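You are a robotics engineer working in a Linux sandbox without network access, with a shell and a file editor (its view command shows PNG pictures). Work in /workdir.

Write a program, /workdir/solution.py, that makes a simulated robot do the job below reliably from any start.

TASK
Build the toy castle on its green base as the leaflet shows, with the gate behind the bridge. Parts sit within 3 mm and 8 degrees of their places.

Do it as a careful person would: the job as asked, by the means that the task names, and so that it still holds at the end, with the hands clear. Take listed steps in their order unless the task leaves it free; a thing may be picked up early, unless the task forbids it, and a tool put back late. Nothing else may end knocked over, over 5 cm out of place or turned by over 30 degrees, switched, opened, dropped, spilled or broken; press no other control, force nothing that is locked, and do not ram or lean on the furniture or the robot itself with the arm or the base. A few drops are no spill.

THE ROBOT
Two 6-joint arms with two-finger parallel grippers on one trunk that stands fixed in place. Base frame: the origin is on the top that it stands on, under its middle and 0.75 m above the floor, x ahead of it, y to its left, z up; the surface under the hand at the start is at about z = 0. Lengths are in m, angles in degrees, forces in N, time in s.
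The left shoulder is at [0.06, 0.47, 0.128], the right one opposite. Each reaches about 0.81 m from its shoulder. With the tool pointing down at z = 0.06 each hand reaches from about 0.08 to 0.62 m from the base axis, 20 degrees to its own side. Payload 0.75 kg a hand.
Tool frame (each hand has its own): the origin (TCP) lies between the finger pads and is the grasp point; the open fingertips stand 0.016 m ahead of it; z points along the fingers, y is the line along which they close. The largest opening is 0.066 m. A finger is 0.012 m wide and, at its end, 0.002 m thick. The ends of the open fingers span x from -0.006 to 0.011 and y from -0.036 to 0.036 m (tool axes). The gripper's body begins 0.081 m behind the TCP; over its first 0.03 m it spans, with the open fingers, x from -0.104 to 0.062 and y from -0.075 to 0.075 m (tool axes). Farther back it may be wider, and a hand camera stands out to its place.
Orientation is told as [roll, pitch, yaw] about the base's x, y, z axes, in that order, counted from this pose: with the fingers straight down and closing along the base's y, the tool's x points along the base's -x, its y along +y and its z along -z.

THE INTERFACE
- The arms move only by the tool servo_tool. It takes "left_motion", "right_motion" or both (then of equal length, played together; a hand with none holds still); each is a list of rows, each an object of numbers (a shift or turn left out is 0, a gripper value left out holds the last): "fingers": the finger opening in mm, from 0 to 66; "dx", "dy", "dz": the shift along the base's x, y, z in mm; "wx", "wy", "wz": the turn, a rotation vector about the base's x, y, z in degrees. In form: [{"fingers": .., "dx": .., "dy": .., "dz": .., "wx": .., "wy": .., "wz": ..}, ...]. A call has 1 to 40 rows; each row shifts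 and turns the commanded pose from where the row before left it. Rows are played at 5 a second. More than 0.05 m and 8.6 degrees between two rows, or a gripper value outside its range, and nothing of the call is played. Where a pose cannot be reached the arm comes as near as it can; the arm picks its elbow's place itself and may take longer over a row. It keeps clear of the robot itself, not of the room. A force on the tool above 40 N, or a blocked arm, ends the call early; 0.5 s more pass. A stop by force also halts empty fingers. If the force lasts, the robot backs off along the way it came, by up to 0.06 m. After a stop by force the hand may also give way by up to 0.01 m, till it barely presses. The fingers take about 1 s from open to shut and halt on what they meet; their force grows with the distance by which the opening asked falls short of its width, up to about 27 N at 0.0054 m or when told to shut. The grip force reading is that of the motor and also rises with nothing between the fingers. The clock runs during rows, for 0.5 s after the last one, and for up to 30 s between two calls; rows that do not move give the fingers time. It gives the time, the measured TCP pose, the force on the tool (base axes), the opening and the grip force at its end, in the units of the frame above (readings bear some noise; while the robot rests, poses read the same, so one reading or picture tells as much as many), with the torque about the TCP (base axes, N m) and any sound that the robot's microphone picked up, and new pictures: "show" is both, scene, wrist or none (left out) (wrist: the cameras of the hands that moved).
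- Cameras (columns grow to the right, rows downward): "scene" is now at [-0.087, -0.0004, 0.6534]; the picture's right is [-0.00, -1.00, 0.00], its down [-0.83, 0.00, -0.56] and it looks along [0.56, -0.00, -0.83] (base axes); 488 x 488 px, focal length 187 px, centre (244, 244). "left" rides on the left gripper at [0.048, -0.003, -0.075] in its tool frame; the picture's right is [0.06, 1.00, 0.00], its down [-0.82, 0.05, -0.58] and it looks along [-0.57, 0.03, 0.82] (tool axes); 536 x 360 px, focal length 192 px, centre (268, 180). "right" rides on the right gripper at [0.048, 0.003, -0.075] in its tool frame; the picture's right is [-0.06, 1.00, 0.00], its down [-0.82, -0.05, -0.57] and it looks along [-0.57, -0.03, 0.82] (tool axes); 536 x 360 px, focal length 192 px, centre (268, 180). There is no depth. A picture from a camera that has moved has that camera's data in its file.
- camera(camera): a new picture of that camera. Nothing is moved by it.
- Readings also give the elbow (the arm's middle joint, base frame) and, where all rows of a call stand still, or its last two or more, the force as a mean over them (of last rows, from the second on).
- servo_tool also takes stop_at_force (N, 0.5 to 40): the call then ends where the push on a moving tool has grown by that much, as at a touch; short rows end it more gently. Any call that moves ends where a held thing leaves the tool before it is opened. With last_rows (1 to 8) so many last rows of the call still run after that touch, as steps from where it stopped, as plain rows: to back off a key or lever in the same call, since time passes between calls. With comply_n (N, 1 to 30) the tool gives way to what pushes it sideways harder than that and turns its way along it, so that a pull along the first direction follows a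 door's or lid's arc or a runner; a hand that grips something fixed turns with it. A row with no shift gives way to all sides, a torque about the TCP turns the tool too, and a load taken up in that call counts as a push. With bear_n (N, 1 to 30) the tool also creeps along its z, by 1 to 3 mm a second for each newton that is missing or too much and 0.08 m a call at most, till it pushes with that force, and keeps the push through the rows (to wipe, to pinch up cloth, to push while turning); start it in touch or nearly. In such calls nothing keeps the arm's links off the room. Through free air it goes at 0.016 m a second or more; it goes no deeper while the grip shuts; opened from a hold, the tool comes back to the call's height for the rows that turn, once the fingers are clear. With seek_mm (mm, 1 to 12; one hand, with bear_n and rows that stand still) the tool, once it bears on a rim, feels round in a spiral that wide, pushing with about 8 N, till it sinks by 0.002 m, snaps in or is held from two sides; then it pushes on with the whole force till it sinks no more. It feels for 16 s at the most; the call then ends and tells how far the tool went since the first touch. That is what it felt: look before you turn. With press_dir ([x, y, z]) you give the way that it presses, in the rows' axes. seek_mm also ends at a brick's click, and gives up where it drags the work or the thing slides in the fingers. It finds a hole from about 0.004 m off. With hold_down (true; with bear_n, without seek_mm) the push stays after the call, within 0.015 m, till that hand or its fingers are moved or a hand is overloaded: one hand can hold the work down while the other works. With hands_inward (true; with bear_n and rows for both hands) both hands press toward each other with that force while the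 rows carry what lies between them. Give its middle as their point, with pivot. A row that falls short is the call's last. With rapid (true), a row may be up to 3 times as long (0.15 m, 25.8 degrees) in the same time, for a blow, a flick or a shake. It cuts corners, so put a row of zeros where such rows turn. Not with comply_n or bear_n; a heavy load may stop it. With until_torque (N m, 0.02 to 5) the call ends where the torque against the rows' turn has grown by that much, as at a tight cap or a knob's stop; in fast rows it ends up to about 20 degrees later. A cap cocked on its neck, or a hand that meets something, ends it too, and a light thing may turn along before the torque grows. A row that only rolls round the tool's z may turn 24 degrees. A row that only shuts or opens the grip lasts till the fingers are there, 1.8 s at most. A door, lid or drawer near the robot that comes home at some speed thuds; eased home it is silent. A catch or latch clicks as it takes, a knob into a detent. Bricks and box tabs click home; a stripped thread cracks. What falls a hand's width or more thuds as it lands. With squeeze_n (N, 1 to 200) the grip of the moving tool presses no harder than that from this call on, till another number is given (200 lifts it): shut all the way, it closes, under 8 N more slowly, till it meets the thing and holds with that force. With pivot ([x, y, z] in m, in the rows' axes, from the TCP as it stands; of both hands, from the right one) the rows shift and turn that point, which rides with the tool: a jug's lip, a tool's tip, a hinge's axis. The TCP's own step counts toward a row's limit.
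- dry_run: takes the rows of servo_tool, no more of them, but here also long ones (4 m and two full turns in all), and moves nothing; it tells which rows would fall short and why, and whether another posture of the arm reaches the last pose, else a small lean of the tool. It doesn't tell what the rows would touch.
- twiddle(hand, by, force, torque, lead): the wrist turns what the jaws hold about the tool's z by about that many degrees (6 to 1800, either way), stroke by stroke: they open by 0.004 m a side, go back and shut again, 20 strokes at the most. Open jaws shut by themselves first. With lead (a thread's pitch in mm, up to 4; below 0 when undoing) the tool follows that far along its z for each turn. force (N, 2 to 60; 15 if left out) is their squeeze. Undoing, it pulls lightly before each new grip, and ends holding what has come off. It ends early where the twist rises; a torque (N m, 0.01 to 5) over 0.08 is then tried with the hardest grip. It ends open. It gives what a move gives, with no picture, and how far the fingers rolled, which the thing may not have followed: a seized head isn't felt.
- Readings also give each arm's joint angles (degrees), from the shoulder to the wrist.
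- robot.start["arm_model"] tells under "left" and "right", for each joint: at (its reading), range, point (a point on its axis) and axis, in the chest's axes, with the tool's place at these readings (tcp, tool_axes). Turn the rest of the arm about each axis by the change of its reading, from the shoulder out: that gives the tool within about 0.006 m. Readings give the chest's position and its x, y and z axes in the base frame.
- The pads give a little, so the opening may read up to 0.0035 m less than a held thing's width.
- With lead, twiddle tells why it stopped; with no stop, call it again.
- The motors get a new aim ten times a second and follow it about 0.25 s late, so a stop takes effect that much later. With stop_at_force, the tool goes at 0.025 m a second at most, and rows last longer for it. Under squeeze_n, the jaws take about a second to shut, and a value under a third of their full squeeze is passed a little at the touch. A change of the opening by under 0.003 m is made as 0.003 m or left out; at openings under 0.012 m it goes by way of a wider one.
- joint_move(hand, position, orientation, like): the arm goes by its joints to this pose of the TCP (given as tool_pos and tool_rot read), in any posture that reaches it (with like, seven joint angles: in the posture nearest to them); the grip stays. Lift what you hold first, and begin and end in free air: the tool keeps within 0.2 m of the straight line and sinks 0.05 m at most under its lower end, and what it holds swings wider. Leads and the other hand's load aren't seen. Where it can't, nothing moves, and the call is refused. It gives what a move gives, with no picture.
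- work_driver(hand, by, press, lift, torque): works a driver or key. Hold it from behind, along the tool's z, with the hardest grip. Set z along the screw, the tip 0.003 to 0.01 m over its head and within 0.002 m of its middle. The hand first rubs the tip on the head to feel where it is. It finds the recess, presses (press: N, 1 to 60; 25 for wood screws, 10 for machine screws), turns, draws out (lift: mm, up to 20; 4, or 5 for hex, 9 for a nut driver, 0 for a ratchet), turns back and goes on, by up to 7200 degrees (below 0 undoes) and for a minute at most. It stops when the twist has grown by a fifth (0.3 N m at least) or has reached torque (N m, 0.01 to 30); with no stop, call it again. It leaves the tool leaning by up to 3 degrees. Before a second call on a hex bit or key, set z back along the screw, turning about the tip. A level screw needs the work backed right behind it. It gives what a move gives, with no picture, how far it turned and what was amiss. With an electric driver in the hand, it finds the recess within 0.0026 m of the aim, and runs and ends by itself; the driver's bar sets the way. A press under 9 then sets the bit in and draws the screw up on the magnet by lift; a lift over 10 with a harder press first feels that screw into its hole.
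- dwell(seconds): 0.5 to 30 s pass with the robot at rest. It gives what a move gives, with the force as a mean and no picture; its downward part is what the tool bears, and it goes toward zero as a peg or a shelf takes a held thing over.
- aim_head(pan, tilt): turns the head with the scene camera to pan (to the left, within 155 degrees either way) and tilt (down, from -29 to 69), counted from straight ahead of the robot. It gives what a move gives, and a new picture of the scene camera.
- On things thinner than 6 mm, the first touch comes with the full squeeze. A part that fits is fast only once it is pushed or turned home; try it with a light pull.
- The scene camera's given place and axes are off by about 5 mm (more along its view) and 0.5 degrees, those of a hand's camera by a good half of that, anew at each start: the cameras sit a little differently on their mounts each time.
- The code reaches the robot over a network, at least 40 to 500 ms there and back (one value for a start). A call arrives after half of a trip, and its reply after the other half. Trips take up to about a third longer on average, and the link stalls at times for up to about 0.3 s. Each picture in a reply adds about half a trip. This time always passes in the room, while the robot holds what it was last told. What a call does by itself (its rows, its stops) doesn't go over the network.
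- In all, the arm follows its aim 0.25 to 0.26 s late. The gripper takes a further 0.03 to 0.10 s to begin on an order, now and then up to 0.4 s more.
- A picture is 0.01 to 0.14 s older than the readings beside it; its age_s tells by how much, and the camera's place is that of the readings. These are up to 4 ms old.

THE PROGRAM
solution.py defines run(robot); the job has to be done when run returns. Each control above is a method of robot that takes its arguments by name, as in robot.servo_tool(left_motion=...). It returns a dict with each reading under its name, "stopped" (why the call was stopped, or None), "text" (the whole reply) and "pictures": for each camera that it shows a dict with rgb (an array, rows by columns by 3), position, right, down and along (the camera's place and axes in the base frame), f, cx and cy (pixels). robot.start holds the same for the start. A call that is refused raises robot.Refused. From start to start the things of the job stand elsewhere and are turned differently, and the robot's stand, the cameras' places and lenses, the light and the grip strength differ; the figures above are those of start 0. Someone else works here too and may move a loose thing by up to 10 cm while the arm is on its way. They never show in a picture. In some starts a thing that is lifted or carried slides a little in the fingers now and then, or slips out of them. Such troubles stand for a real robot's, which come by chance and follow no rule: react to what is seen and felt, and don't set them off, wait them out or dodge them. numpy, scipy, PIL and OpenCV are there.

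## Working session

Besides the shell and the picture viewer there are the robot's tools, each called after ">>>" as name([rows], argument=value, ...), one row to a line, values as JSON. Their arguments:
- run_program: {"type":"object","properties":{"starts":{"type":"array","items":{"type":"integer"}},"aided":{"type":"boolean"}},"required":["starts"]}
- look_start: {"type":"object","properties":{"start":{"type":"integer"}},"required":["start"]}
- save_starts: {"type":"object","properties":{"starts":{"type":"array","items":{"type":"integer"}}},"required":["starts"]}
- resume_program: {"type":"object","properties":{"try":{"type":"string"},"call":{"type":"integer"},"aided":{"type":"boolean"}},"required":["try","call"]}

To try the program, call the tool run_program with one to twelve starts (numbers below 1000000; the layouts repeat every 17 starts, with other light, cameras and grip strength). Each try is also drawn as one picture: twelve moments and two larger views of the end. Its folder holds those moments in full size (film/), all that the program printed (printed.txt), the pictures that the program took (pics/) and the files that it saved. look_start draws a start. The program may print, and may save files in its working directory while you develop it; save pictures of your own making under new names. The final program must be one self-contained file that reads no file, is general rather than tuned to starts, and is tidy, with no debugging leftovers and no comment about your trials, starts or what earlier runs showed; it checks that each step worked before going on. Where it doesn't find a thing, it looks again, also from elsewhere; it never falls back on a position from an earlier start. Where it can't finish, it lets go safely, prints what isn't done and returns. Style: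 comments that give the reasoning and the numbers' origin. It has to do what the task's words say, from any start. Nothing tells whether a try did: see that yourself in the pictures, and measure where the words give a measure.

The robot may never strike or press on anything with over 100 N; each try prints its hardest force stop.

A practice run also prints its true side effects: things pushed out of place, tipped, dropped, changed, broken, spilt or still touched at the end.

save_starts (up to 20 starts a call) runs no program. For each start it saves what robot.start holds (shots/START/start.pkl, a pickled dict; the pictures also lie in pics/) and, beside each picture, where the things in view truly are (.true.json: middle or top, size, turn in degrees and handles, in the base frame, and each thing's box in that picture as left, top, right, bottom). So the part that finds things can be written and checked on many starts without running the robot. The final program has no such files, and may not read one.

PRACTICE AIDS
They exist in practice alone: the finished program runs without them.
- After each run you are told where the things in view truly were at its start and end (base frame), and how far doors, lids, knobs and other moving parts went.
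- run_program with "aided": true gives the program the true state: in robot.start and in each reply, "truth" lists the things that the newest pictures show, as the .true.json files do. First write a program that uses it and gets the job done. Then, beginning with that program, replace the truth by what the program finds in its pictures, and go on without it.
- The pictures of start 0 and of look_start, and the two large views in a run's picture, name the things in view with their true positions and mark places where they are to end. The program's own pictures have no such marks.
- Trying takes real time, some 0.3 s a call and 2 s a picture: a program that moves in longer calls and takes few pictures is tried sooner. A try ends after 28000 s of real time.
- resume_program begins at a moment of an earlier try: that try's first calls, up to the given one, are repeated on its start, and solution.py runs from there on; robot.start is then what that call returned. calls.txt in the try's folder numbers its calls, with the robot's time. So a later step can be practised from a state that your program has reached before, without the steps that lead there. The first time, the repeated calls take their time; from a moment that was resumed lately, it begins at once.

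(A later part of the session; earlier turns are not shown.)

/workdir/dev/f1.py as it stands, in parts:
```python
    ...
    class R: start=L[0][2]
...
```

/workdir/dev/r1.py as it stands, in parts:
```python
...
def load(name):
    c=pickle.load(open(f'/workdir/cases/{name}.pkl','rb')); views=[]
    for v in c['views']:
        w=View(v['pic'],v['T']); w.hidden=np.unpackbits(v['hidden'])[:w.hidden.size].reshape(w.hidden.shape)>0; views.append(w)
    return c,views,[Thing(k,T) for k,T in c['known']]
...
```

```bash
cd /workdir && cat src/g_plan.py
```

```text
from f_scene import *  #DEV


# ---------------------------------------------------------------------------------------------
# Planning: which hand takes which part how, and by which way it goes.
# ---------------------------------------------------------------------------------------------

Move = collections.namedtuple("Move", "cost arm part grip goal")

X, Y, _ = np.eye(3)
FLATS = [polar(1, angle) for angle in (30, 90, 150)]
ASKEW = [turn(angle, 0, 0) @ Y for angle in (-16, 16)]
ROUGH = 5

# Where the fingertips bear, the directions in which they may close, the width there and a cost.
# They bear near the middle of the weight and low enough for a cap to fit between the fingers.
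# Rough holds only serve to set a part down elsewhere, when it is hemmed in or has fallen over.
WALL_HOLDS = [((0, 0, 43), ASKEW, 11.8, ROUGH), *(((x, 0, 30), [Y], 11.8, ROUGH) for x in (-30, 30)),
              *(((x, 0, 29), [UP], 58, ROUGH) for x in (-30.4, 30.4))]
HOLDS = {
    "tower": [((0, 0, 40), [Y], 52.1, 0), ((0, 0, 64.5), FLATS, 44.75, ROUGH),
              *((turn(0, 0, a) @ [3.4, rib, 36], [polar(1, a)], 58.85, ROUGH) for a in (-30, 30) for rib in (-8, 8))],
    "gate": [((0, 0, 41), [Y], 11.8, 0), *WALL_HOLDS],
    "battlement": [((0, 0, 36), [Y], 11.8, 0), *WALL_HOLDS, *(((x, 0, 29), [UP], 58, ROUGH) for x in (-10.15, 10.15))],
    "keep": [((0, 0, 84), FLATS, 34.2, 0)],
    "bridge": [((0, 0, 9.5), [Y], 43.6, 0), *(((0, y, 10), [X], 56, ROUGH) for y in (-19, 19))],
    "turret": [((0, 0, 16), FLATS, 52.2, 0)],
    "flag": [((0, 0, 11), [polar(1, a) for a in (70, 90, 110)], 14.5, 0),
             ((0, 0, 11), [polar(1, a) for a in range(-50, 51, 20)], 14.5, ROUGH)],
    "roof": [((0, 0, 30), FLATS, 53, 0), ((0, 0, 42), FLATS, 45, 0), ((0, 0, 54), FLATS, 37, 1)],
}
WIDER = 16.0                 # the fingers open by this much more than the part is wide
STEEPEST = 0.45              # the fingers point down at least so much: they lean by 63 degrees at most
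MARGIN = 16.0                # clearance on the way, where the arm trails its command by some mm
NEIGHBOURHOOD = 180.0        # a part this near to another may be in the way of the hand that takes that
JOINT_STEPS = np.array([3.5, 3.0, 4.0, 7.0, 6.0, 7.5])  # degrees a row: about 0.17 m/s at full stretch


class Grip:
    """T is the tool's pose in the part's frame; `back` takes the fingertips well clear of the part."""

    def __init__(self, shape, T, width, cost=0):
        self.T, self.width, self.cost = T, width, cost
        self.opening = min(width + WIDER, WIDEST)
        self.back = max(55, TIP[2] + 20 - carry(inverse(T), shape.corners)[:, 2].min())


def grip_of(arm):
    """The grip in which this hand has its part by now."""
    return Grip(arm.held.shape, inverse(arm.held.T) @ arm.T, arm.opening)


@functools.cache
def grips(kind):
    """Each hold, with the hand turned about the closing direction and either way round. With the
    fingers 4 mm less deep, it also serves for a part that lies low on the table, unless that is round."""
    part, shorts, found = Body(np.eye(4), SHAPES[kind]), [0] if kind == "flag" else [0, 4], []
    for point, directions, width, cost in HOLDS[kind]:
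        for closing, flip, pitch, short in itertools.product(directions, (1, -1), np.arange(-180, 180, 7.5), shorts):
            across = unit(np.cross(flip * closing, -UP if abs(closing[2]) < 0.5 else Y))
            R = np.c_[across, flip * closing, np.cross(across, flip * closing)] @ turn(0, pitch, 0)
            T = pose(point - R @ (TIP + short * UP), R)
            squash = 4 if directions is ASKEW else 1  # a wall that is taken askew gives way
            if part.gap(Body(T, GRIPPER)) > 6 and min(map(part.gap, fingers_at(T, width))) > -squash:
                found.append(Grip(part.shape, T, width, max(cost, ROUGH) + 1 if short else cost))
    return found


def backed(T, distance):
    return T @ pose((0, 0, -distance))


def clearance(bodies, obstacles):
    return min(min([body.lowest(), *map(body.gap, obstacles)]) for body in bodies)


@functools.cache
def leeway(kind):
    return min(tipping(kind, np.eye(4)).min() - 20, 25)


def eased(kind, T, grip):
    """A squat part may be left a little tilted, where the hand would else lean by over 45 degrees.
    It rocks back from that, and is far from tipping over."""
    along = (T @ grip.T)[:3, 2]
    tilt = min(180 - lean_of(T @ grip.T) - 45, leeway(kind))
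    if tilt <= 0 or lean_of(T) > 1:
        return T
    foot = carry(T, SHAPES[kind].corners[SHAPES[kind].corners[:, 2] == 0])
    return nudge(np.r_[0, 0, 0, tilt * unit(np.cross(UP, along))], foot[(foot @ along).argmax()]) @ T


@functools.cache
def ladder(kind):
    """The ways of resting, ranked by how many moves it takes to stand the part up from there: one
    grip must suit both ends of a move. With each rung come the grips that can leave a part so."""
    def suited(T):
        tools = {grip: eased(kind, T, grip) @ grip.T for grip in grips(kind)}
        return {grip for grip, tool in tools.items() if tool[2, 2] < -STEEPEST
                and min(Body(tool, GRIPPER).lowest() - 4, clearance(fingers_at(tool, grip.opening), ())) > 3}

    rungs, others = [([np.eye(4)], suited(np.eye(4)))], [(T, suited(T)) for T in rests(kind)[1:]]
    while near := [(T, suit) for T, suit in others if suit & rungs[-1][1] and tipping(kind, T).min() > 6.5]:
        others = [(T, suit) for T, suit in others if not suit & rungs[-1][1]]
        rungs.append(([T for T, _ in near], set().union(*(suit for _, suit in near))))
    return rungs


class Stand:
    """A pose at which a part is taken or left, and what each arm and grip costs there. The hand
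    comes and goes backward along its fingers, and upward by `rise` with the part."""

    def __init__(self, scene, part, T, rise=30.0, without=(), easy=False):
        self.part, self.T, self.rise, self.easy = part, T, rise, easy
        self.obstacles = [body for body in scene.standing() if body is not part and body not in without]
        self.strain, self.crowding = functools.cache(self.strain), functools.cache(self.crowding)

    def pose(self, grip):
        return eased(self.part.kind, self.T, grip) if self.easy else self.T

    def strain(self, arm, grip):
        tool = self.pose(grip) @ grip.T
        if tool[2, 2] > -STEEPEST:
            return np.inf
        # Leaning away from its camera, the hand sees the part's side and what is under it.
        pitch, roll = np.degrees(np.arcsin(-tool[2, :2]))
        cost = ((pitch - (8 if self.part.kind in ("gate", "battlement") else 20)) / 25) ** 2 + abs(roll) / 30
        cost += (lean_of(self.pose(grip)) - lean_of(self.T)) / 2.5
        for T in (tool, shifted(tool, self.rise * UP), backed(tool, grip.back)):
            q = arm.joints_for(T)
            if arm.spare(q) < 3:
                return np.inf
            cost += 2 * np.exp(-arm.spare(q) / 10) + (q[3] / 120) ** 2
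        return cost

    def crowding(self, arm, grip):
        tool = self.pose(grip) @ grip.T
        least = arm.own_gap(tool, grip.opening)
        for T in (tool, *(backed(tool, share * grip.back) for share in (0.5, 1)),
                  *(shifted(tool, share * self.rise * UP) for share in (0.5, 1))):
            bodies = arm.parts(T, grip.opening)
            # Only the fingertips may come as near as 3 mm to the table.
            least = min(least, clearance(bodies, self.obstacles), bodies[0].lowest() - 4)
            if least < 3:
                return np.inf
        return 4 * max(0, 1 - least / 14) ** 2


class Planner:
    def __init__(self, scene):
        self.scene = scene
        self.tried = collections.Counter()  # a grip that has failed on a part costs more next time

    def move(self, start, ends=(None,), among=None):
        """The best way from one stand to any of some others in one go, by a fine grip or by one of
        those given. With no ends, it is the best way to take the part. Clearances take long to
        check, so that is left out for moves that cannot be the best any more."""
        part, options = start.part, []
        for arm, grip in itertools.product(self.scene.arms, grips(part.kind)):
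            if (grip.cost < ROUGH if among is None else grip in among) and start.strain(arm, grip) < np.inf:
                cost = grip.cost + 2 * self.tried[part, arm, grip] + start.strain(arm, grip)
                options += [(cost + (end.strain(arm, grip) if end else 0), arm, grip, end) for end in ends]
        best = Move(np.inf, None, part, None, None)
        for cost, arm, grip, end in sorted(options, key=lambda option: option[0]):
            for stand in filter(None, (start, end)):
                cost += stand.crowding(arm, grip) if cost < best.cost else 0
            if cost < best.cost:
                best = Move(cost, arm, part, grip, end and end.pose(grip))
        return best

    def free_stands(self, part, postures, shun=None):
        """Poses on the table with room for the part and a hand, spot by spot, the nearest first."""
        others = [body for body in self.scene.standing() if body is not part]
        spots = grid(np.arange(110, 471, 20), span(440, 20), [0])
        if shun:
            spots = spots[np.linalg.norm(spots - shun.middle(), axis=1) > NEIGHBOURHOOD]
        room = np.full(len(spots), 70.0)
        for body, height in itertools.product(others, (5, 45)):
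            room = np.minimum(room, body.shape.distance(carry(inverse(body.T), spots + height * UP)))
        merits = np.where(room > 40, 4 * room - np.linalg.norm(spots - part.middle(), axis=1), -np.inf)
        for spot in spots[peaks(spots, merits, 50, 60)]:
            poses = [pose(spot, yaw=yaw) @ posture for posture in postures
                     for yaw in range(0, REPEAT[part.kind] if lean_of(posture) < 1 else 360, 20)]
            yield [Stand(self.scene, part, T, easy=True) for T in poses if min(map(Body(T, part.shape).gap, others)) > 20]

    def detour(self, start, ends=(), shun=None):
        """Where no one move will do: set the part down so that one will, or as near to upright as can be."""
        part, onward = start.part, functools.partial(self.move, ends=ends) if ends else None
        best = Move(np.inf, None, part, None, None)
        for postures, suited in ladder(part.kind):
            least, finds = self.move(start, among=suited).cost, 0
            for stands in self.free_stands(part, postures, shun) if least < np.inf else ():
                for move, stand in sorted(((self.move(start, [s], suited), s) for s in stands), key=lambda m: m[0].cost):
                    if move.cost < best.cost and onward:
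                        move = move._replace(cost=move.cost + onward(stand).cost)
                    best = min(best, move, key=lambda move: move.cost)
                finds += best.cost < np.inf
                if best.cost < least + 2 + 2 * finds:  # the longer the search, the less choosy
                    break
            if best.cost < np.inf or is_standing(part):
                break
            onward = functools.partial(self.move, among=suited)
        return best

    def make_room(self, start, built):
        """For a part that its neighbours hem in: a move that takes the worst of them away. If it has
        fallen into the castle, that is taken down again as far as it must be, the last part first."""
        scene, part, every = self.scene, start.part, set(grips(start.part.kind))
        hardship = self.move(start, among=every).cost

        def gain(others):
            return min(hardship, 30) - min(self.move(Stand(scene, part, part.T, without=others), among=every).cost, 30)

        distances = {other: norm(other.middle() - part.middle()) for other in scene.parts if not other.parent}
        near = [other for other, distance in distances.items() if 0 < distance < NEIGHBOURHOOD]
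        if hardship > ROUGH + 3 and gain(near) > 3:
            culprits = sorted(near, key=lambda other: distances[other] / 100 - gain([other]))
        else:
            culprits = built[-1:] if hardship == np.inf and gain(near + built) > 3 else []
        moves = (self.detour(Stand(scene, other, other.T), shun=part) for other in culprits)
        return next((move for move in moves if move.cost < np.inf), None)

    def resting_place(self, arm):
        """A pose on the table at which this hand can leave what it holds, upright if it can be."""
        grip = grip_of(arm)
        for postures, _ in ladder(arm.held.kind):
            postures = [T for T in postures if (eased(arm.held.kind, T, grip) @ grip.T)[2, 2] < -STEEPEST]
            for stands in self.free_stands(arm.held, postures):
                for stand in sorted(stands, key=lambda stand: stand.strain(arm, grip)):
                    if stand.strain(arm, grip) < 15 and stand.crowding(arm, grip) < 2.5:
                        return stand.pose(grip)
        return None


def raised(arm, T, height):
    """Joint angles for this pose lifted to a height, and drawn toward the shoulder as far as the
    reach demands. A wrist that cannot keep the hand's direction stays as it is."""
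    wrist, inward = arm.joints_for(T)[3:], unit((arm.shoulder - T[:3, 3]) * [1, 1, 0])
    options = [arm.joints_for(shifted(T, max(0, height - T[2, 3]) * UP + pull * inward)) for pull in range(0, 150, 15)]
    options += [np.r_[q[:3], wrist] for q in options]
    return next((q for q in options if arm.spare(q) > 3 and np.abs(q[3:] - wrist).max() < 90), arm.joints_for(T))


def gaps_at(arm, T, obstacles):
    """Clearances of the arm and its load, with the tool at T: to the table and to each obstacle."""
    bodies = arm.parts(T, arm.opening)
    if arm.held:
        bodies.append(Body(T @ inverse(arm.T) @ arm.held.T, arm.held.shape))
    return np.array([min(body.lowest() for body in bodies), *(min(map(other.gap, bodies)) for other in obstacles)])


def in_the_open(arm, T, obstacles):
    """The lowest pose straight over this one that is well clear of everything, or else the clearest."""
    best = (-np.inf, T)
    for option in (shifted(T, rise * UP) for rise in range(0, 161, 10)):
        if arm.spare(arm.joints_for(option)) < 2 or best[0] >= MARGIN:
            break
        gap = gaps_at(arm, option, obstacles).min()
        best = (gap, option) if gap > best[0] + 1 else best
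    return best[1]


def route(arm, goal, obstacles):
    """A way to the goal by straight lines in the joints, as low as it can be, so that what slips
    does not fall far. Near its ends, where the hand is close to things on purpose, it only has to
    draw away from them."""
    def ways():
        yield []
        middle = arm.truly((arm.q + arm.joints_for(goal)) / 2)
        across = unit(np.cross(goal[:3, 3] - arm.T[:3, 3], UP))
        for rise, swerve in sorted(grid(range(0, 300, 15), span(180, 60)), key=lambda pair: pair[0] + abs(pair[1]) / 3):
            corners = [arm.T, shifted(middle, swerve * across), goal] if swerve else [arm.T, goal]
            yield [raised(arm, T, min(arm.T[2, 3], goal[2, 3]) + rise) for T in corners]
        for _ in range(200):
            yield [raised(arm, T, rng.uniform(100, 400)) + rng.normal(0, 3 * JOINT_STEPS) for T in (arm.T, middle, goal)]

    def is_clear(q):
        T = arm.truly(q)
        needs = [end_gaps + 0.15 * norm(T[:2, 3] - end[:2, 3]) - 3 for end, end_gaps in ends]
        return (gaps_at(arm, T, obstacles) >= np.minimum(MARGIN, np.minimum(*needs))).all()

    ends, rng = [(T, gaps_at(arm, T, obstacles)) for T in (arm.T, goal)], np.random.default_rng(0)
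    for corners in ways():
        if min(map(arm.spare, corners), default=1) > 0:
            qs = [arm.q, *corners, arm.joints_for(goal)]
            path = np.vstack([np.linspace(a, b, int(np.abs((b - a) / JOINT_STEPS).max()) + 2)[1:] for a, b in zip(qs, qs[1:])])
            if all(map(is_clear, rng.permutation(path))):
                return list(map(arm.truly, path))
    raise Trouble(f"the {arm.side} arm finds no clear way")
```

```bash
cd /workdir && sed -n 1,260p src/h_job.py
```

```text
from g_plan import *  #DEV


# ---------------------------------------------------------------------------------------------
# The job.
# ---------------------------------------------------------------------------------------------

class Place:
    """Where a part belongs, in the base's frame, and the heights over that at which it has to find
    a peg or a slot. `on` are the places that hold it."""

    def __init__(self, kind, T, entries, on=()):
        self.kind, self.T, self.entries, self.on = kind, T, entries, on
        self.part = None


def leaflet_steps():
    """The leaflet's steps 2 to 9. Within a step, what is farthest from the hand goes in first."""
    def storey(kind, height, entry, under):
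        return {a: Place(kind, pose(polar(STUD_CIRCLE, a, height), yaw=a + 180), [entry], under and [under[a]])
                for a in (0, 240, 120)}

    def wall(kind, a, b):
        return Place(kind, pose((towers[a].T[:3, 3] + towers[b].T[:3, 3]) / 2, yaw=(a + b) / 2 + 90),
                     [TOWER_SHOULDER, 55.3], [towers[a], towers[b]])

    towers = storey("tower", PLATE, 12.1, ())
    turrets = storey("turret", PLATE + TOWER_SHOULDER, 8.2, towers)
    roofs = storey("roof", PLATE + TOWER_SHOULDER + TURRET_CAP, 24, turrets)
    keep = Place("keep", pose((0, 0, PLATE)), [14.2])
    return [*towers.values(), wall("gate", 120, 240), wall("battlement", 240, 0), wall("battlement", 0, 120), keep,
            Place("bridge", pose((np.mean(PINS), 0, PLATE)), [10]), *turrets.values(),
            Place("flag", pose((0, 0, PLATE + KEEP_CAP), yaw=-90), [12.1], [keep]), roofs[120], roofs[0], roofs[240]]


# Views of the table for the left hand, mirrored for the right: x, y, heading and pitch. They are
# high enough to pass over any part, and turn the wrist enough to tell its joints' zeros apart.
VIEWPOINTS = [(300, 110, -60, 10), (220, 120, 5, 0), (400, 230, -10, 0), (260, 290, 40, -10),
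              (140, 220, -20, -10), (330, 400, -100, -5), (290, 250, -140, 5)]
SQUEEZE = 20.0  # N: many times a part's weight, and far from harming it
TRIES, PATIENCE, STEPS = 10, 10, 150


def hand_pose(arm, x, y, z, heading=0, pitch=0):
    return pose((x, arm.sign * y, z), turn(0, 0, arm.sign * heading) @ turn(0, -pitch, 0) @ DOWN)


class Job:
    def __init__(self, robot):
        self.scene, self.places = Scene(robot), leaflet_steps()
        self.planner = Planner(self.scene)
        self.arms = self.scene.arms
        self.chance = np.random.default_rng(0)
        self.mishaps, self.unloading = (Trouble, robot.Refused), None

    # Getting about

    def make_way(self, arm):
        self.park(self.arms[arm is self.arms[0]])

    def travel(self, arm, goal):
        self.make_way(arm)
        self.cross(arm, goal)

    def cross(self, arm, goal):
        """Rise into the open and go over to the goal, or to where it is open above the goal."""
        obstacles = self.scene.obstacles(arm) + self.scene.halos(arm)
        start = in_the_open(arm, arm.T, obstacles)
        if start[2, 3] > arm.T[2, 3]:
            arm.glide(start, 12)
        arm.follow(route(arm, in_the_open(arm, goal, obstacles), obstacles))

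    def park(self, arm):
        home = hand_pose(arm, 250, 420, 270)
        if norm(offset(arm.T, home)) > 40:
            self.cross(arm, home)
            arm.anchor()

    # Looking

    def viewpoints(self):
        return [(arm, hand_pose(arm, x, y, 235, heading, pitch)) for arm in self.arms for x, y, heading, pitch in VIEWPOINTS]

    def viewpoints_round(self, point, away=125):
        """Up to four poses from which a hand's camera sees this point between the fingers."""
        found = []
        for arm in sorted(self.arms, key=lambda arm: norm(arm.shoulder - point)):
            for swing in (0, 60, -60):
                heading = yaw_of((point - arm.shoulder)[:, None]) + swing
                R = turn(0, 0, heading) @ turn(0, -15, 0) @ DOWN
                T = pose(point + polar(-away, heading, max(120, 200 - point[2])), R)
                if arm.spare(arm.joints_for(T)) > 4:
                    found.append((arm, T))
        return found[:4]

    def tour(self, viewpoints, touched=None):
        """Look from each of these poses that can be reached."""
        for arm, T in viewpoints:
            try:
                self.travel(arm, T)
            except Trouble as trouble:
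                print(f"A viewpoint is left out: {trouble}.")
            else:
                if arm.opening < WIDEST - 4:
                    arm.set_fingers(WIDEST)
                yield arm, *self.scene.look(arm, touched)

    def survey(self):
        """Both hands go over their halves of the table. That also teaches them their flaws."""
        self.scene.find_base()
        for arm, view, _ in self.tour(self.viewpoints()):
            self.scene.find(arm, view, lying=False)

    def sweep(self, viewpoints):
        """Search the view from each of these poses, till nothing is missing; returns the views. One
        picture leaves a fallen part's distance and turn in doubt, so a find is seen from more sides."""
        scene, views = self.scene, []
        for arm, view, _ in self.tour(viewpoints):
            views.append(view)
            for part in scene.find(arm, view, lying=True):
                more = [view for _, view, _ in self.tour(self.viewpoints_round(part.middle())[:3], {part: spread(LYING)})]
                scene.parts = [other for other in scene.parts if other is not part]
                scene.study(part.kind, [view, *more], part.middle(), 35, [part.T])
            if not scene.missing():
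                break
        return views

    def hunt(self):
        """Look for what is missing: round where it last was, down into the castle, then all over."""
        scene, castle = self.scene, self.scene.base.T[:3, 3]
        for centre, away in [*((part.middle() * [1, 1, 0], 125) for part in scene.lost[-3:]), (castle, 30)]:
            views = self.sweep(self.viewpoints_round(centre + self.chance.normal(0, (10, 10, 0)), away))
            for kind in scene.missing() if views else ():
                scene.study(kind, views, centre, 150)
            if not scene.missing():
                break
        else:
            far = [(arm, nudge(self.chance.normal(0, (20, 20, 5, 0, 0, 12)), T[:3, 3]) @ T) for arm, T in self.viewpoints()]
            centre = scene.lost[0].middle() if scene.lost else castle
            self.sweep(sorted(far, key=lambda viewpoint: norm(viewpoint[1][:2, 3] - centre[:2])))
        if scene.missing():
            raise Trouble(f"not to be found: {', '.join(scene.missing())}")
        scene.lost = []
        for place, part in itertools.product(self.places, scene.parts):
            if not (place.part or part.parent) and self.sits_well(place, part):  # it has fallen into place
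                part.T, part.parent, place.part = settled(part.kind, part.T, place.T[2, 3]), scene.base, part
                trace("  ADOPT", part.kind)  #DEV

    # Places

    def built(self):
        return [place.part for place in self.places if place.part]

    def reopen(self, part):
        """Count a part as loose again."""
        for place in self.places:
            if place.part is part:
                place.part = part.parent = None

    def sits_well(self, place, part):
        """Whether the part is within the task's 3 mm and 8 degrees, less the doubt in the pictures."""
        errors = [offset(self.scene.base.T @ place.T @ twin, part.T) for twin in twins(place.kind)]
        if place.part: trace("  sits", place.kind, min(errors, key=lambda error: norm(error[3:])), versus(part), versus(self.scene.base))  #DEV
        return part.kind == place.kind and norm(errors[0][:3]) < 2.7 and min(norm(error[3:]) for error in errors) < 6.5

    def confirm(self, place, arm):
        """See that a part sits in its place, from here or else from other sides. If it does not, it
        is a loose part again. One that is hidden from all sides is left as it is."""
        scene, part, shown = self.scene, place.part, None
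        touched = {part: spread((1.5, 1.5, 0.05, 0.05, 0.05, 3))}
        first = arm, *scene.look(arm, touched)
        for _, view, qualities in itertools.chain([first], self.tour(self.viewpoints_round(part.middle()), touched)):
            if qualities.get(part, 0) > 0.55 and self.sits_well(place, part):
                return True
            shown = view if part in qualities else shown
        if shown:
            self.reopen(part)
            if not pin_down(shown, part, [part], scene.standing(), spread((3, 3, 5, 5, 5, 5)), least=0.65):
                scene.forget(part)
        return not shown

    def inspect(self):
        """Look at the castle from both sides, and more closely at what does not show well, from the
        top down. What bears a part that sits well must sit well, too."""
        scene, best, wrong = self.scene, collections.Counter(), []
        viewpoints, arm = self.viewpoints_round(carry(scene.base.T, 50 * UP)), self.arms[0]
        for arm, _, qualities in self.tour(dict(reversed(viewpoints)).items()):
            best |= qualities
        for place in reversed(self.places):
            if place.part and not any(other.part and place in other.on for other in self.places):
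                if not (best[place.part] > 0.55 and self.sits_well(place, place.part) or self.confirm(place, arm)):
                    wrong.append(place.kind)
        if wrong:
            raise Trouble(f"out of place: {', '.join(wrong)}")

    def seat(self, place):
        """The pose to aim at. Pegs and slots have about 1 mm of play, so it follows the parts that
        hold it, as far as it must. Towers use theirs to make room for the walls."""
        T = self.scene.base.T @ place.T
        under = [holder.part.T if holder.part else self.seat(holder) for holder in place.on]
        if place.kind == "tower":
            return T @ pose((-0.8, 0, 0))
        if len(under) == 2:
            slots = [min((carry(tower, polar(29, a)) for a in (-30, 30)), key=lambda p: norm(p - T[:3, 3])) for tower in under]
            along = (slots[0] - slots[1]) * np.sign((slots[0] - slots[1]) @ T[:3, 0])
            return pose([*((slots[0] + slots[1]) / 2)[:2], T[2, 3]], yaw=np.degrees(np.arctan2(along[1], along[0])))
        if under:
            aside = (under[0][:3, 3] - T[:3, 3]) * [1, 1, 0]
            twist = offset(T, under[0])[5] / 2 if place.kind == "turret" else 0
            return shifted(T, aside - unit(aside) * min(norm(aside), 0.5)) @ pose(yaw=twist)
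        return T

    # Handling

    def take(self, move):
        """Come up to the part with a look at each stage, shut the fingers on it and lift it."""
        scene, arm, part, grip = self.scene, move.arm, move.part, move.grip
        expected = part.T
        self.travel(arm, backed(part.T @ grip.T, grip.back))
        arm.set_fingers(grip.opening)
        if arm.miss(backed(part.T @ grip.T, grip.back)) > 15:
            scene.look(arm)
        for distance in (grip.back, 0):
            others = [body for body in scene.standing() if body is not part]
            if scene.missing() or norm(offset(expected, part.T)) > 12 or clearance(arm.parts(part.T @ grip.T, arm.opening), others) < 1.5:
                raise Trouble(f"things are not where they were, near the {part.kind}")
            arm.glide(backed(part.T @ grip.T, distance), 15)
            view, qualities = scene.look(arm)
            if part in scene.parts and (qualities.get(part, 0) < 0.45 or is_standing(part) and tint_of(part, view, others) < 0.25):
                scene.forget(part)
            trace("  tint", tint_of(part, view, others))  #DEV
        if part not in scene.parts:
            raise Trouble(f"the {part.kind} is not between the fingers")
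        arm.settle(part.T @ grip.T, 1.2)
        trace(" grasp error", offset(arm.T, part.T @ grip.T), versus(part))  #DEV
        arm.set_fingers(0, squeeze_n=SQUEEZE)
        trace(" closed", arm.opening, grip.width, arm.squeeze)  #DEV
        if not -4.5 < arm.opening - grip.width < 4.5:
            arm.set_fingers(grip.opening)
            arm.glide(backed(arm.T, grip.back), 15)
            raise Trouble(f"the fingers have not shut on the {part.kind} as they should")
        # The pads have centred and squared it; along them it is where it was seen.
        off = offset(np.eye(4), inverse(arm.T) @ part.T @ grip.T) * [1, 0, 1, 0, 1, part.kind == "flag"]
        part.T, part.parent = arm.T @ as_pose(off) @ inverse(grip.T), arm
        arm.held = part
        arm.glide(shifted(arm.T, 30 * UP), 10)

    def put(self, arm, seat, entries):
        """Lower the held part to the pose that seat() gives, and let go of it there. The arm is soft:
        where the part lands on a rim, it stays behind its command and presses with only 2 to 4 N."""
        part, scene, hover = arm.held, self.scene, entries[0] + 4

        def above(height):
            return shifted(seat(), height * UP + aside) @ inverse(part.T) @ arm.T

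        def look():
            qualities = scene.look(arm, {scene.base: spread((1.5, 1.5, 0.02, 0.02, 0.02, 0.7))} if attempt else None)[1]
            if qualities.get(part, 0) < 0.42:
                raise Trouble(f"the {part.kind} is not in the fingers as it was")
            if entries[0] and qualities.get(scene.base, 1) < 0.42:
```

```bash
cd /workdir && sed -n 260,470p src/h_job.py; cat src/z_dev.py; cat build.py
```

```text
            if entries[0] and qualities.get(scene.base, 1) < 0.42:
                raise Trouble("the base is not where it was")

        def reaches(height):
            arm.glide(above(height), 4, free=False)
            trace(" down to", height, "left", offset(arm.T, above(height)))  #DEV
            return arm.T[2, 3] - above(height)[2, 3] < slack

        def is_at(height):
            look()
            error = offset(shifted(seat(), height * UP), part.T)
            trace(" is at", height, error)  #DEV
            return error[2] < slack and norm(error[3:5]) < slack

        # A part that has found its peg or slot sinks by 8 mm or more; on the table nothing can catch.
        attempt, aside, slack = 0, np.zeros(3), 3.5 if entries[0] else 7
        self.travel(arm, above(hover + 15))
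        look()
        for attempt in range(TRIES):
            # The pictures may be off by a few tenths of a mm, so later tries scatter a little.
            aside = self.chance.normal(0, 0.08 * attempt, 3) * [1, 1, 0]
            others = [body for body in scene.standing() if body is not part]
            if min(clearance(arm.parts(above(height), arm.opening + WIDER - 2), others) for height in (0, hover / 2)) < 0.5:
                raise Trouble(f"the {part.kind} has slid too far in the fingers")
            arm.glide(above(hover), 10)
            for _ in range(3):
                look()
                trace(" hover error", offset(part.T, shifted(seat(), hover * UP)))  #DEV
                near = arm.miss(above(hover)) < 3
                arm.settle(above(hover), 0.9, carry(inverse(arm.T), part.T[:3, 3]))
                if near:
                    break
            trace(" entry error", offset(part.T, shifted(seat(), hover * UP)))  #DEV
            stages = [entry - 7 for entry in entries if entry > 20]
            if all(map(reaches, stages)) and (len(stages) < 2 or is_at(stages[-1])) and reaches(0) and is_at(0):
                break
            arm.glide(above(hover + 8), 10, free=False)
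        else:
            raise Trouble(f"the {part.kind} does not go in")
        self.let_go(arm, Body(seat(), part.shape).lowest())

    def let_go(self, arm, floor=0.0):
        """Open the fingers, so that the part sinks the last bit to this height, and draw them back."""
        part, grip = arm.held, grip_of(arm)
        arm.set_fingers(grip.opening)
        part.T, part.parent, arm.held = settled(part.kind, part.T, floor), None, None
        arm.glide(backed(arm.T, grip.back), 15)

    def set_down(self, arm, T):
        part = arm.held
        self.put(arm, lambda: T, [0])
        self.scene.look(arm, {part: 4 * self.scene.doubt(part)})

    def feel_down(self, arm):
        """For a part that cannot be made out in the fingers, or has no good place to go: lower the
        hand, over a free spot if it can be, until it stays behind its command, and let go."""
        part, scene = arm.held, self.scene
        with contextlib.suppress(*self.mishaps):
            spot = next(stands[0].T for stands in self.planner.free_stands(part, [np.eye(4)], scene.base) if stands)
            self.travel(arm, pose([*spot[:2, 3], 130], arm.T[:3, :3]))
        goal = arm.T
        with contextlib.suppress(*self.mishaps):
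            while arm.T[2, 3] - goal[2, 3] < 5 and clearance(arm.parts(goal, WIDEST), scene.obstacles(arm)) > 8:
                goal = shifted(goal, -5 * UP)
                arm.glide(goal, 5, free=False)
        scene.forget(part)
        self.let_go(arm)

    def choose(self, place):
        """The next move toward filling this place, and whether it ends there. Like parts are
        shared out among the places that are left so that all of them come easiest."""
        scene, planner = self.scene, self.planner
        for part in sorted(scene.parts, key=lambda part: -part.middle()[2]):
            if not part.parent and (not is_standing(part) or part.gap(scene.base) < 10):  # it has fallen
                start = Stand(scene, part, part.T)
                move = planner.detour(start)
                return move.cost > 30 and planner.make_room(start, self.built()) or move, False
        places = [other for other in self.places if other.kind == place.kind and not other.part]
        starts = [Stand(scene, part, part.T) for part in scene.parts if part.kind == place.kind and not part.parent]
        ends = [[Stand(scene, starts[0].part, self.seat(other) @ twin, other.entries[0] + 20)
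                 for twin in twins(place.kind)] for other in places]
        moves = [[planner.move(start, stands) for stands in ends] for start in starts]
        costs = [[min(move.cost, 15) for move in row] for row in moves]
        shares = itertools.permutations(range(len(starts)))
        first = min(shares, key=lambda share: sum(costs[n][m] for m, n in enumerate(share[:len(places)])))[0]
        if costs[first][0] < 15:
            return moves[first][0], True
        return planner.make_room(starts[first], []) or planner.detour(starts[first], ends[0]), False

    def is_allowed(self, move):
        """Ask the robot about both ends of a move before a part is touched."""
        self.make_way(move.arm)
        move.arm.set_fingers(move.grip.opening)
        return all(move.arm.can_reach([shifted(T, 30 * UP), shifted(T, -2 * UP), backed(T, move.grip.back)])
                   for T in (move.part.T @ move.grip.T, move.goal @ move.grip.T))

    def fill(self, place):
        """One move toward filling this place."""
        for _ in range(TRIES):
            move, direct = self.choose(place)
            if move.cost == np.inf or self.is_allowed(move):
                break
            trace("  barred", move.arm.side, move.cost)  #DEV
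            self.planner.tried[move.part, move.arm, move.grip] += 10
        if move.cost == np.inf:
            raise Trouble(f"no way is found to take a {place.kind}")
        arm, part = move.arm, move.part
        trace("MOVE", part.kind, f"lean {lean_of(part.T):.0f}>{lean_of(move.goal):.0f}", "start pitch", np.degrees(np.arcsin(-(part.T @ move.grip.T)[2, :2])), "w", move.grip.width, arm.side, "direct" if direct else "detour", f"cost {move.cost:.1f}", "from", part.T[:3, 3], "to", move.goal[:3, 3], "pitch", np.degrees(np.arcsin(-(move.goal @ move.grip.T)[2, :2])), "grip cost", move.grip.cost)  #DEV
        twin = inverse(self.seat(place)) @ move.goal
        self.planner.tried[part, arm, move.grip] += 1
        self.reopen(part)
        self.take(move)
        if direct:
            self.put(arm, lambda: self.seat(place) @ twin, place.entries)
            part.parent, place.part = self.scene.base, part
            if not self.confirm(place, arm):
                raise Trouble(f"the {part.kind} has not stayed in its place")
        else:
            self.scene.look(arm)
            self.set_down(arm, move.goal)

    # The whole

    def unload(self, arm):
        """Set down what this hand holds, or note that it has slipped out."""
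        scene, part = self.scene, arm.held
        arm.set_fingers(0, squeeze_n=SQUEEZE)
        if arm.opening < 1:
            scene.forget(part)
            arm.held = None
        elif scene.look(arm)[1].get(part, 0) < 0.5:
            self.feel_down(arm)
        elif norm(offset(part.T, settled(part.kind, part.T))) < 5:  # it has slid back onto the table
            self.let_go(arm)
        elif self.unloading is part or (T := self.planner.resting_place(arm)) is None:
            self.feel_down(arm)
        else:
            self.unloading = part  # should this fail, it is not tried twice
            self.set_down(arm, T)
        self.unloading = None

    def free_hands(self):
        """Leave nothing in the hands, and take them aside."""
        for arm in self.arms:
            arm.anchor()
            if arm.held:
                self.unload(arm)
        for arm in sorted(self.arms, key=lambda arm: abs(arm.T[1, 3])):
            self.park(arm)

    def step(self, shaken):
        """Do the next thing that is to be done. Returns whether there was any."""
        scene = self.scene
        if shaken:
            self.free_hands()
            if scene.base:
                scene.follow_base()
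            else:
                self.survey()
        if scene.missing():
            self.hunt()
        if shaken and self.built():
            self.inspect()
        DEV["snapshot"](self)  #DEV
        if place := next((place for place in self.places if not place.part), None):
            self.fill(place)
        else:
            self.inspect()
            self.free_hands()
        return bool(place)

    def give_up(self):
        """Leave nothing in the hands. If there is no better way, a part goes down where it is."""
        with contextlib.suppress(*self.mishaps):
            self.free_hands()
        for arm in self.arms:
            with contextlib.suppress(*self.mishaps):
                if arm.held:
                    self.feel_down(arm)
                    self.park(arm)
        print("Not done:", ", ".join(place.kind for place in self.places if not place.part) or "the last check")

    def build(self, shaken=True):
        troubles = collections.Counter()  # by the number of parts that are in place
        for _ in range(STEPS):
            try:
                if not self.step(shaken):
                    print("The castle is built.")
                    return
                shaken = False
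            except self.mishaps as trouble:
                print(f"Trouble: {trouble}.")
                trace("TROUBLE", trouble)  #DEV
                shaken = True
                troubles[len(self.built())] += 1
                if max(troubles.values()) > PATIENCE:
                    break
        self.give_up()


def run(robot):
    Job(robot).build()
from h_job import *  #DEV
import io, traceback

KIND = {'castle base': 'base', 'grey tower': 'tower', 'cream turret': 'turret', 'white keep': 'keep', 'red flag': 'flag', 'beige gate': 'gate', 'grey battlement': 'battlement', 'brown bridge': 'bridge', 'brown roof': 'roof'}


def truth_pose(t):
    k = KIND[t['name']]; c = np.array(t['centre']) * 1000; y = t['yaw']
    off = {'tower': (3.5, 1.5, 0), 'flag': (9.5, 0, 0)}.get(k, (0, 0, 0)); p = c - turn(0, 0, y) @ off; p[2] = t['foot_top_z'][0] * 1000
    return k, pose(p, yaw=y + {'base': 90, 'tower': 30, 'turret': 90, 'keep': 90, 'bridge': 90}.get(k, 0))


class Logged:
    def __init__(self, robot):
        self.robot, self.start, self.Refused, self.log, self.first = robot, robot.start, robot.Refused, [], 0
        self.log.append(("start", {}, robot.start))

    def __getattr__(self, name):
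        def call(**kw):
            try:
                reply = getattr(self.robot, name)(**kw)
            except self.Refused as e:
                self.log.append((name, kw, str(e))); DEV["call"] += 1
                raise
            slim = dict(reply)
            slim["pictures"] = {c: {k: v for k, v in p.items() if k != "rgb"} for c, p in (reply.get("pictures") or {}).items()}
            self.log.append((name, kw, slim)); DEV["call"] += 1
            DEV["time"] = reply.get("time_s", DEV["time"])
            if "truth" in reply and name == "camera":
                DEV["truth"] = [truth_pose(t) for t in reply["truth"] if t["name"] in KIND]
            return reply
        return call

    def save(self):
        pickle.dump(self.log, open("log.pkl", "wb"))


def shared(robot):
    table = {"robot": robot, "Refused": robot.Refused, "GRIPPER": GRIPPER, "PEDESTAL": PEDESTAL, "POST": CAMERA_POST}
    table.update(SHAPES)
    table.update({f"grip {kind} {k}": grip for kind in HOLDS for k, grip in enumerate(grips(kind))})
    table.update({"class " + k: v for k, v in globals().items() if isinstance(v, type) and v.__module__ in (Job.__module__, Arm.__module__, Scene.__module__, Planner.__module__, Body.__module__)})
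    return table


def snapshot(job):
    if os.environ.get("TRACE") is not None: return
    names = {id(v): k for k, v in shared(job.scene.robot).items()}
    class P(pickle.Pickler):
        def persistent_id(self, o): return names.get(id(o))
    os.makedirs("snaps", exist_ok=True)
    P(open(f"snaps/{DEV['call']:04d}.pkl", "wb")).dump(job)
    job.scene.robot.save()


def restore(path, robot):
    table = shared(robot)
    class U(pickle.Unpickler):
        def persistent_load(self, k): return table[k]
    DEV["call"] = int(os.path.basename(path)[:4])
    return U(open(path, "rb")).load()


DROP = eval(open("/workdir/drop.txt").read()) if os.path.exists("/workdir/drop.txt") and os.environ.get("TRACE") is None else None
if DROP:
    plain_play, drop_rng, dropped, plain_fill = Arm.play, np.random.default_rng(), collections.Counter(), Job.fill

    def fill(self, place):
        DEV["place"], DEV["job"] = self.places.index(place), self
        plain_fill(self, place)

    def play(self, rows, **options):
        if self.held and "fingers" not in rows[0] and DEV.get("place") in DROP["places"] and dropped[DEV["place"]] < 1:
            T, base = self.T, DEV["job"].scene.base
            for k, row in enumerate(rows[:-3]):
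                T = nudge(np.array([row[a] for a in ("dx", "dy", "dz", "wx", "wy", "wz")]), T[:3, 3]) @ T
                r = norm(T[:2, 3] - base.T[:2, 3])
                if DROP["r"][0] < r < DROP["r"][1] and T[2, 3] - self.T[2, 3] + self.held.lowest() > DROP["z"] and drop_rng.random() < DROP["p"]:
                    dropped[DEV["place"]] += 1
                    plain_play(self, rows[:k] + [{**rows[k], "fingers": min(66, self.opening + 20)}] + rows[k + 1:k + 3] + [{"dx": 0.0}] * 2)
                    trace("TEST DROP", self.held.kind, self.held.T[:3, 3], "r", round(r))
                    plain_play(self, [{"fingers": 0}])
                    raise Trouble("test drop")
        plain_play(self, rows, **options)

    Arm.play, Job.fill, PATIENCE = play, fill, DROP.get('patience', 5)

DEV["snapshot"] = snapshot
plain_run = run


def run(robot):
    robot = Logged(robot)
    try:
        if robot.start.get("time_s", 0) > 1 and os.path.exists("/workdir/resume.txt"):
            restore(open("/workdir/resume.txt").read().strip(), robot).build(False)
        else:
            plain_run(robot)
    except Exception:
        traceback.print_exc(); trace(traceback.format_exc())
    finally:
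        robot.save()
        trace("END cpu", time.process_time())
"""build.py [final]: concatenate src/*.py into solution.py"""
import glob,re,sys
final='final' in sys.argv
out=[]
for f in sorted(glob.glob('/workdir/src/*.py')):
    if final and f.endswith('_dev.py'): continue
    for l in open(f).read().rstrip('\n').split('\n'):
        if re.match(r'from [a-z]_\w+ import \*\s+#DEV',l): continue
        if final and l.endswith('#DEV'): continue
        out.append(l)
    out+=['','']
s=re.sub(r'\n{4,}','\n\n\n','\n'.join(out)).rstrip('\n')+'\n'
open('/workdir/solution.py' if len(sys.argv)<3 else sys.argv[2],'w').write(s)
compile(s,'solution.py','exec'); print(len(s.split('\n')),'lines')
```

```bash
cd /workdir && cat dev/f1.py && cat > dev/f2.py <<'E'
import pickle, numpy as np
d=pickle.load(open('/workdir/tmp/facing.pkl','rb'))
print(len(d))
dist=np.array([x[2] for x in d]); R=np.array([x[3] for x in d],float)
print(np.percentile(dist,[0,10,50,90,100]), R.shape)
for b in (0.2,0.3,0.35,0.45,0.55):
  for w in (0,0.05,0.1,0.2,0.4):
    for t0 in ((0.5,) if w==0 else (0.3,0.5,0.7)):
        ev=R[...,0]-b*R[...,1]+w*(R[...,2]-t0*R[...,3])
        m=ev[:,0]-ev[:,1:].max(1)
        print(b,w,t0,'wrong',(m<0).sum(),'worst %.0f'%m.min(),'p5 %.0f'%np.percentile(m,5),'med %.0f'%np.median(m), 'sum neg %.0f'%m[m<0].sum())
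E
python dev/f2.py
```

```text
"""facing cues for loose standing towers in logged pictures -> tmp/facing.pkl"""
from off import *
from rl import *
os.environ['TRACE']='0'
RIBS=Shape(SHAPES['tower'].solids[2:]); CORE=Shape(SHAPES['tower'].solids[:2])
out=[]
for r in ['010_start0','012_start2','012_start4','015_start3','015_start8','015_start9','016_start6','017_start7','018_start10','020_start11','020_start16']:
    L=rlog(r); n=0
    class R: start=L[0][2]
    arms={s:Arm(R,s) for s in ('left','right')}; arm=arms['left']
    for c,(nm,kw,rep) in enumerate(L):
        if c and isinstance(rep,dict) and 'left_tool_pos' in rep: arm.note(rep)
        if nm!='camera' or kw['camera']!='left' or 'truth' not in rep: continue
        things=truth_things(rep['truth'])
        if not all(abs(t.T[2,3])<1 or min(abs(t.T[2,3]-z) for z in (12,74))<1 for t in things): continue
        loose=[t for t in things if t.kind=='tower' and abs(t.T[2,3])<1]
        if not loose or len(things)<3: continue
        n+=1
        if n>22: break
        pic={**rep['pictures']['left'],'rgb':rgb(r,c)}
        view=View(pic,camera_pose(pic)@inverse(arm.told_mount)@arm.mount); T=view.T@inverse(arm.mount)
        view.hidden|=view.cover(fingers_at(T,arm.opening),3); view.hidden[-8:]=True
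        if not pin_down(view,view,things,things,spread((7,7,4,2,2,2.5)),0.6): continue
        for t in loose:
            start=t.T; rows=[]
            taken=view.cover([o for o in things if o is not t and o.kind!='base'],1)|view.hidden
            for k in range(6):
                t.T=start@pose(yaw=60*k); fit=Fit([view],[t],{t:(1.5,1.5,.02,.02,.02,2)},things,(2.5,2))
                m=view.cover([Body(t.T,RIBS)],0)&~view.cover([Body(t.T,CORE)],1)&~taken
                rows.append([*fit.tally[t],view.tint_map('tower')[m].sum(dtype=float),m.sum()])
            t.T=start
            if rows[0][1]>70: out.append((r,c,norm(view.T[:3,3]-t.middle()),np.array(rows)))
    print(r,len(out),flush=True)
pickle.dump(out,open('/workdir/tmp/facing.pkl','wb'))
274
[ 99.3417372  116.13836023 292.7443621  375.80229167 495.57030872] (274, 6, 4)
0.2 0 0.5 wrong 70 worst -53 p5 -13 med 8 sum neg -599
0.2 0.05 0.3 wrong 69 worst -53 p5 -13 med 9 sum neg -573
0.2 0.05 0.5 wrong 65 worst -53 p5 -13 med 9 sum neg -532
0.2 0.05 0.7 wrong 62 worst -53 p5 -12 med 9 sum neg -501
0.2 0.1 0.3 wrong 69 worst -53 p5 -12 med 9 sum neg -549
0.2 0.1 0.5 wrong 60 worst -53 p5 -11 med 10 sum neg -477
0.2 0.1 0.7 wrong 62 worst -53 p5 -9 med 10 sum neg -423
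0.2 0.2 0.3 wrong 67 worst -53 p5 -10 med 9 sum neg -531
0.2 0.2 0.5 wrong 54 worst -53 p5 -9 med 11 sum neg -403
0.2 0.2 0.7 wrong 56 worst -53 p5 -10 med 11 sum neg -372
0.2 0.4 0.3 wrong 69 worst -53 p5 -14 med 10 sum neg -599
0.2 0.4 0.5 wrong 50 worst -53 p5 -7 med 12 sum neg -344
0.2 0.4 0.7 wrong 58 worst -53 p5 -10 med 12 sum neg -411
0.3 0 0.5 wrong 56 worst -44 p5 -9 med 9 sum neg -382
0.3 0.05 0.3 wrong 53 worst -44 p5 -8 med 10 sum neg -359
0.3 0.05 0.5 wrong 52 worst -44 p5 -8 med 10 sum neg -335
0.3 0.05 0.7 wrong 51 worst -44 p5 -8 med 10 sum neg -315
0.3 0.1 0.3 wrong 53 worst -44 p5 -7 med 10 sum neg -338
0.3 0.1 0.5 wrong 49 worst -44 p5 -7 med 10 sum neg -302
0.3 0.1 0.7 wrong 48 worst -44 p5 -7 med 11 sum neg -293
0.3 0.2 0.3 wrong 51 worst -44 p5 -6 med 11 sum neg -318
0.3 0.2 0.5 wrong 46 worst -44 p5 -7 med 12 sum neg -278
0.3 0.2 0.7 wrong 47 worst -44 p5 -7 med 11 sum neg -287
0.3 0.4 0.3 wrong 52 worst -44 p5 -7 med 12 sum neg -365
0.3 0.4 0.5 wrong 43 worst -44 p5 -5 med 13 sum neg -252
0.3 0.4 0.7 wrong 54 worst -44 p5 -9 med 12 sum neg -379
0.35 0 0.5 wrong 51 worst -40 p5 -8 med 10 sum neg -314
0.35 0.05 0.3 wrong 50 worst -40 p5 -7 med 10 sum neg -292
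0.35 0.05 0.5 wrong 50 worst -40 p5 -7 med 10 sum neg -278
0.35 0.05 0.7 wrong 48 worst -40 p5 -7 med 11 sum neg -274
0.35 0.1 0.3 wrong 47 worst -40 p5 -6 med 11 sum neg -279
0.35 0.1 0.5 wrong 45 worst -40 p5 -6 med 11 sum neg -262
0.35 0.1 0.7 wrong 46 worst -40 p5 -7 med 11 sum neg -265
0.35 0.2 0.3 wrong 44 worst -40 p5 -5 med 11 sum neg -275
0.35 0.2 0.5 wrong 43 worst -40 p5 -5 med 12 sum neg -243
0.35 0.2 0.7 wrong 44 worst -40 p5 -5 med 12 sum neg -269
0.35 0.4 0.3 wrong 50 worst -40 p5 -7 med 12 sum neg -309
0.35 0.4 0.5 wrong 40 worst -40 p5 -4 med 13 sum neg -221
0.35 0.4 0.7 wrong 54 worst -46 p5 -8 med 12 sum neg -382
0.45 0 0.5 wrong 45 worst -32 p5 -6 med 10 sum neg -239
0.45 0.05 0.3 wrong 41 worst -32 p5 -4 med 11 sum neg -220
0.45 0.05 0.5 wrong 41 worst -32 p5 -6 med 11 sum neg -223
0.45 0.05 0.7 wrong 43 worst -32 p5 -6 med 11 sum neg -236
0.45 0.1 0.3 wrong 38 worst -32 p5 -3 med 11 sum neg -211
0.45 0.1 0.5 wrong 40 worst -32 p5 -5 med 11 sum neg -215
0.45 0.1 0.7 wrong 42 worst -32 p5 -4 med 11 sum neg -240
0.45 0.2 0.3 wrong 39 worst -32 p5 -4 med 12 sum neg -206
0.45 0.2 0.5 wrong 37 worst -32 p5 -4 med 12 sum neg -203
0.45 0.2 0.7 wrong 41 worst -45 p5 -5 med 11 sum neg -264
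0.45 0.4 0.3 wrong 41 worst -32 p5 -4 med 13 sum neg -213
0.45 0.4 0.5 wrong 35 worst -32 p5 -4 med 13 sum neg -195
0.45 0.4 0.7 wrong 51 worst -77 p5 -9 med 12 sum neg -444
0.55 0 0.5 wrong 43 worst -43 p5 -6 med 10 sum neg -238
0.55 0.05 0.3 wrong 39 worst -24 p5 -5 med 11 sum neg -209
0.55 0.05 0.5 wrong 39 worst -38 p5 -6 med 11 sum neg -226
0.55 0.05 0.7 wrong 42 worst -51 p5 -6 med 10 sum neg -250
0.55 0.1 0.3 wrong 36 worst -24 p5 -5 med 11 sum neg -188
0.55 0.1 0.5 wrong 39 worst -32 p5 -5 med 11 sum neg -218
0.55 0.1 0.7 wrong 43 worst -60 p5 -6 med 10 sum neg -269
0.55 0.2 0.3 wrong 35 worst -24 p5 -4 med 13 sum neg -170
0.55 0.2 0.5 wrong 38 worst -24 p5 -5 med 11 sum neg -208
0.55 0.2 0.7 wrong 45 worst -76 p5 -7 med 11 sum neg -330
0.55 0.4 0.3 wrong 33 worst -24 p5 -4 med 13 sum neg -162
0.55 0.4 0.5 wrong 41 worst -24 p5 -6 med 13 sum neg -220
0.55 0.4 0.7 wrong 54 worst -109 p5 -12 med 11 sum neg -586
```

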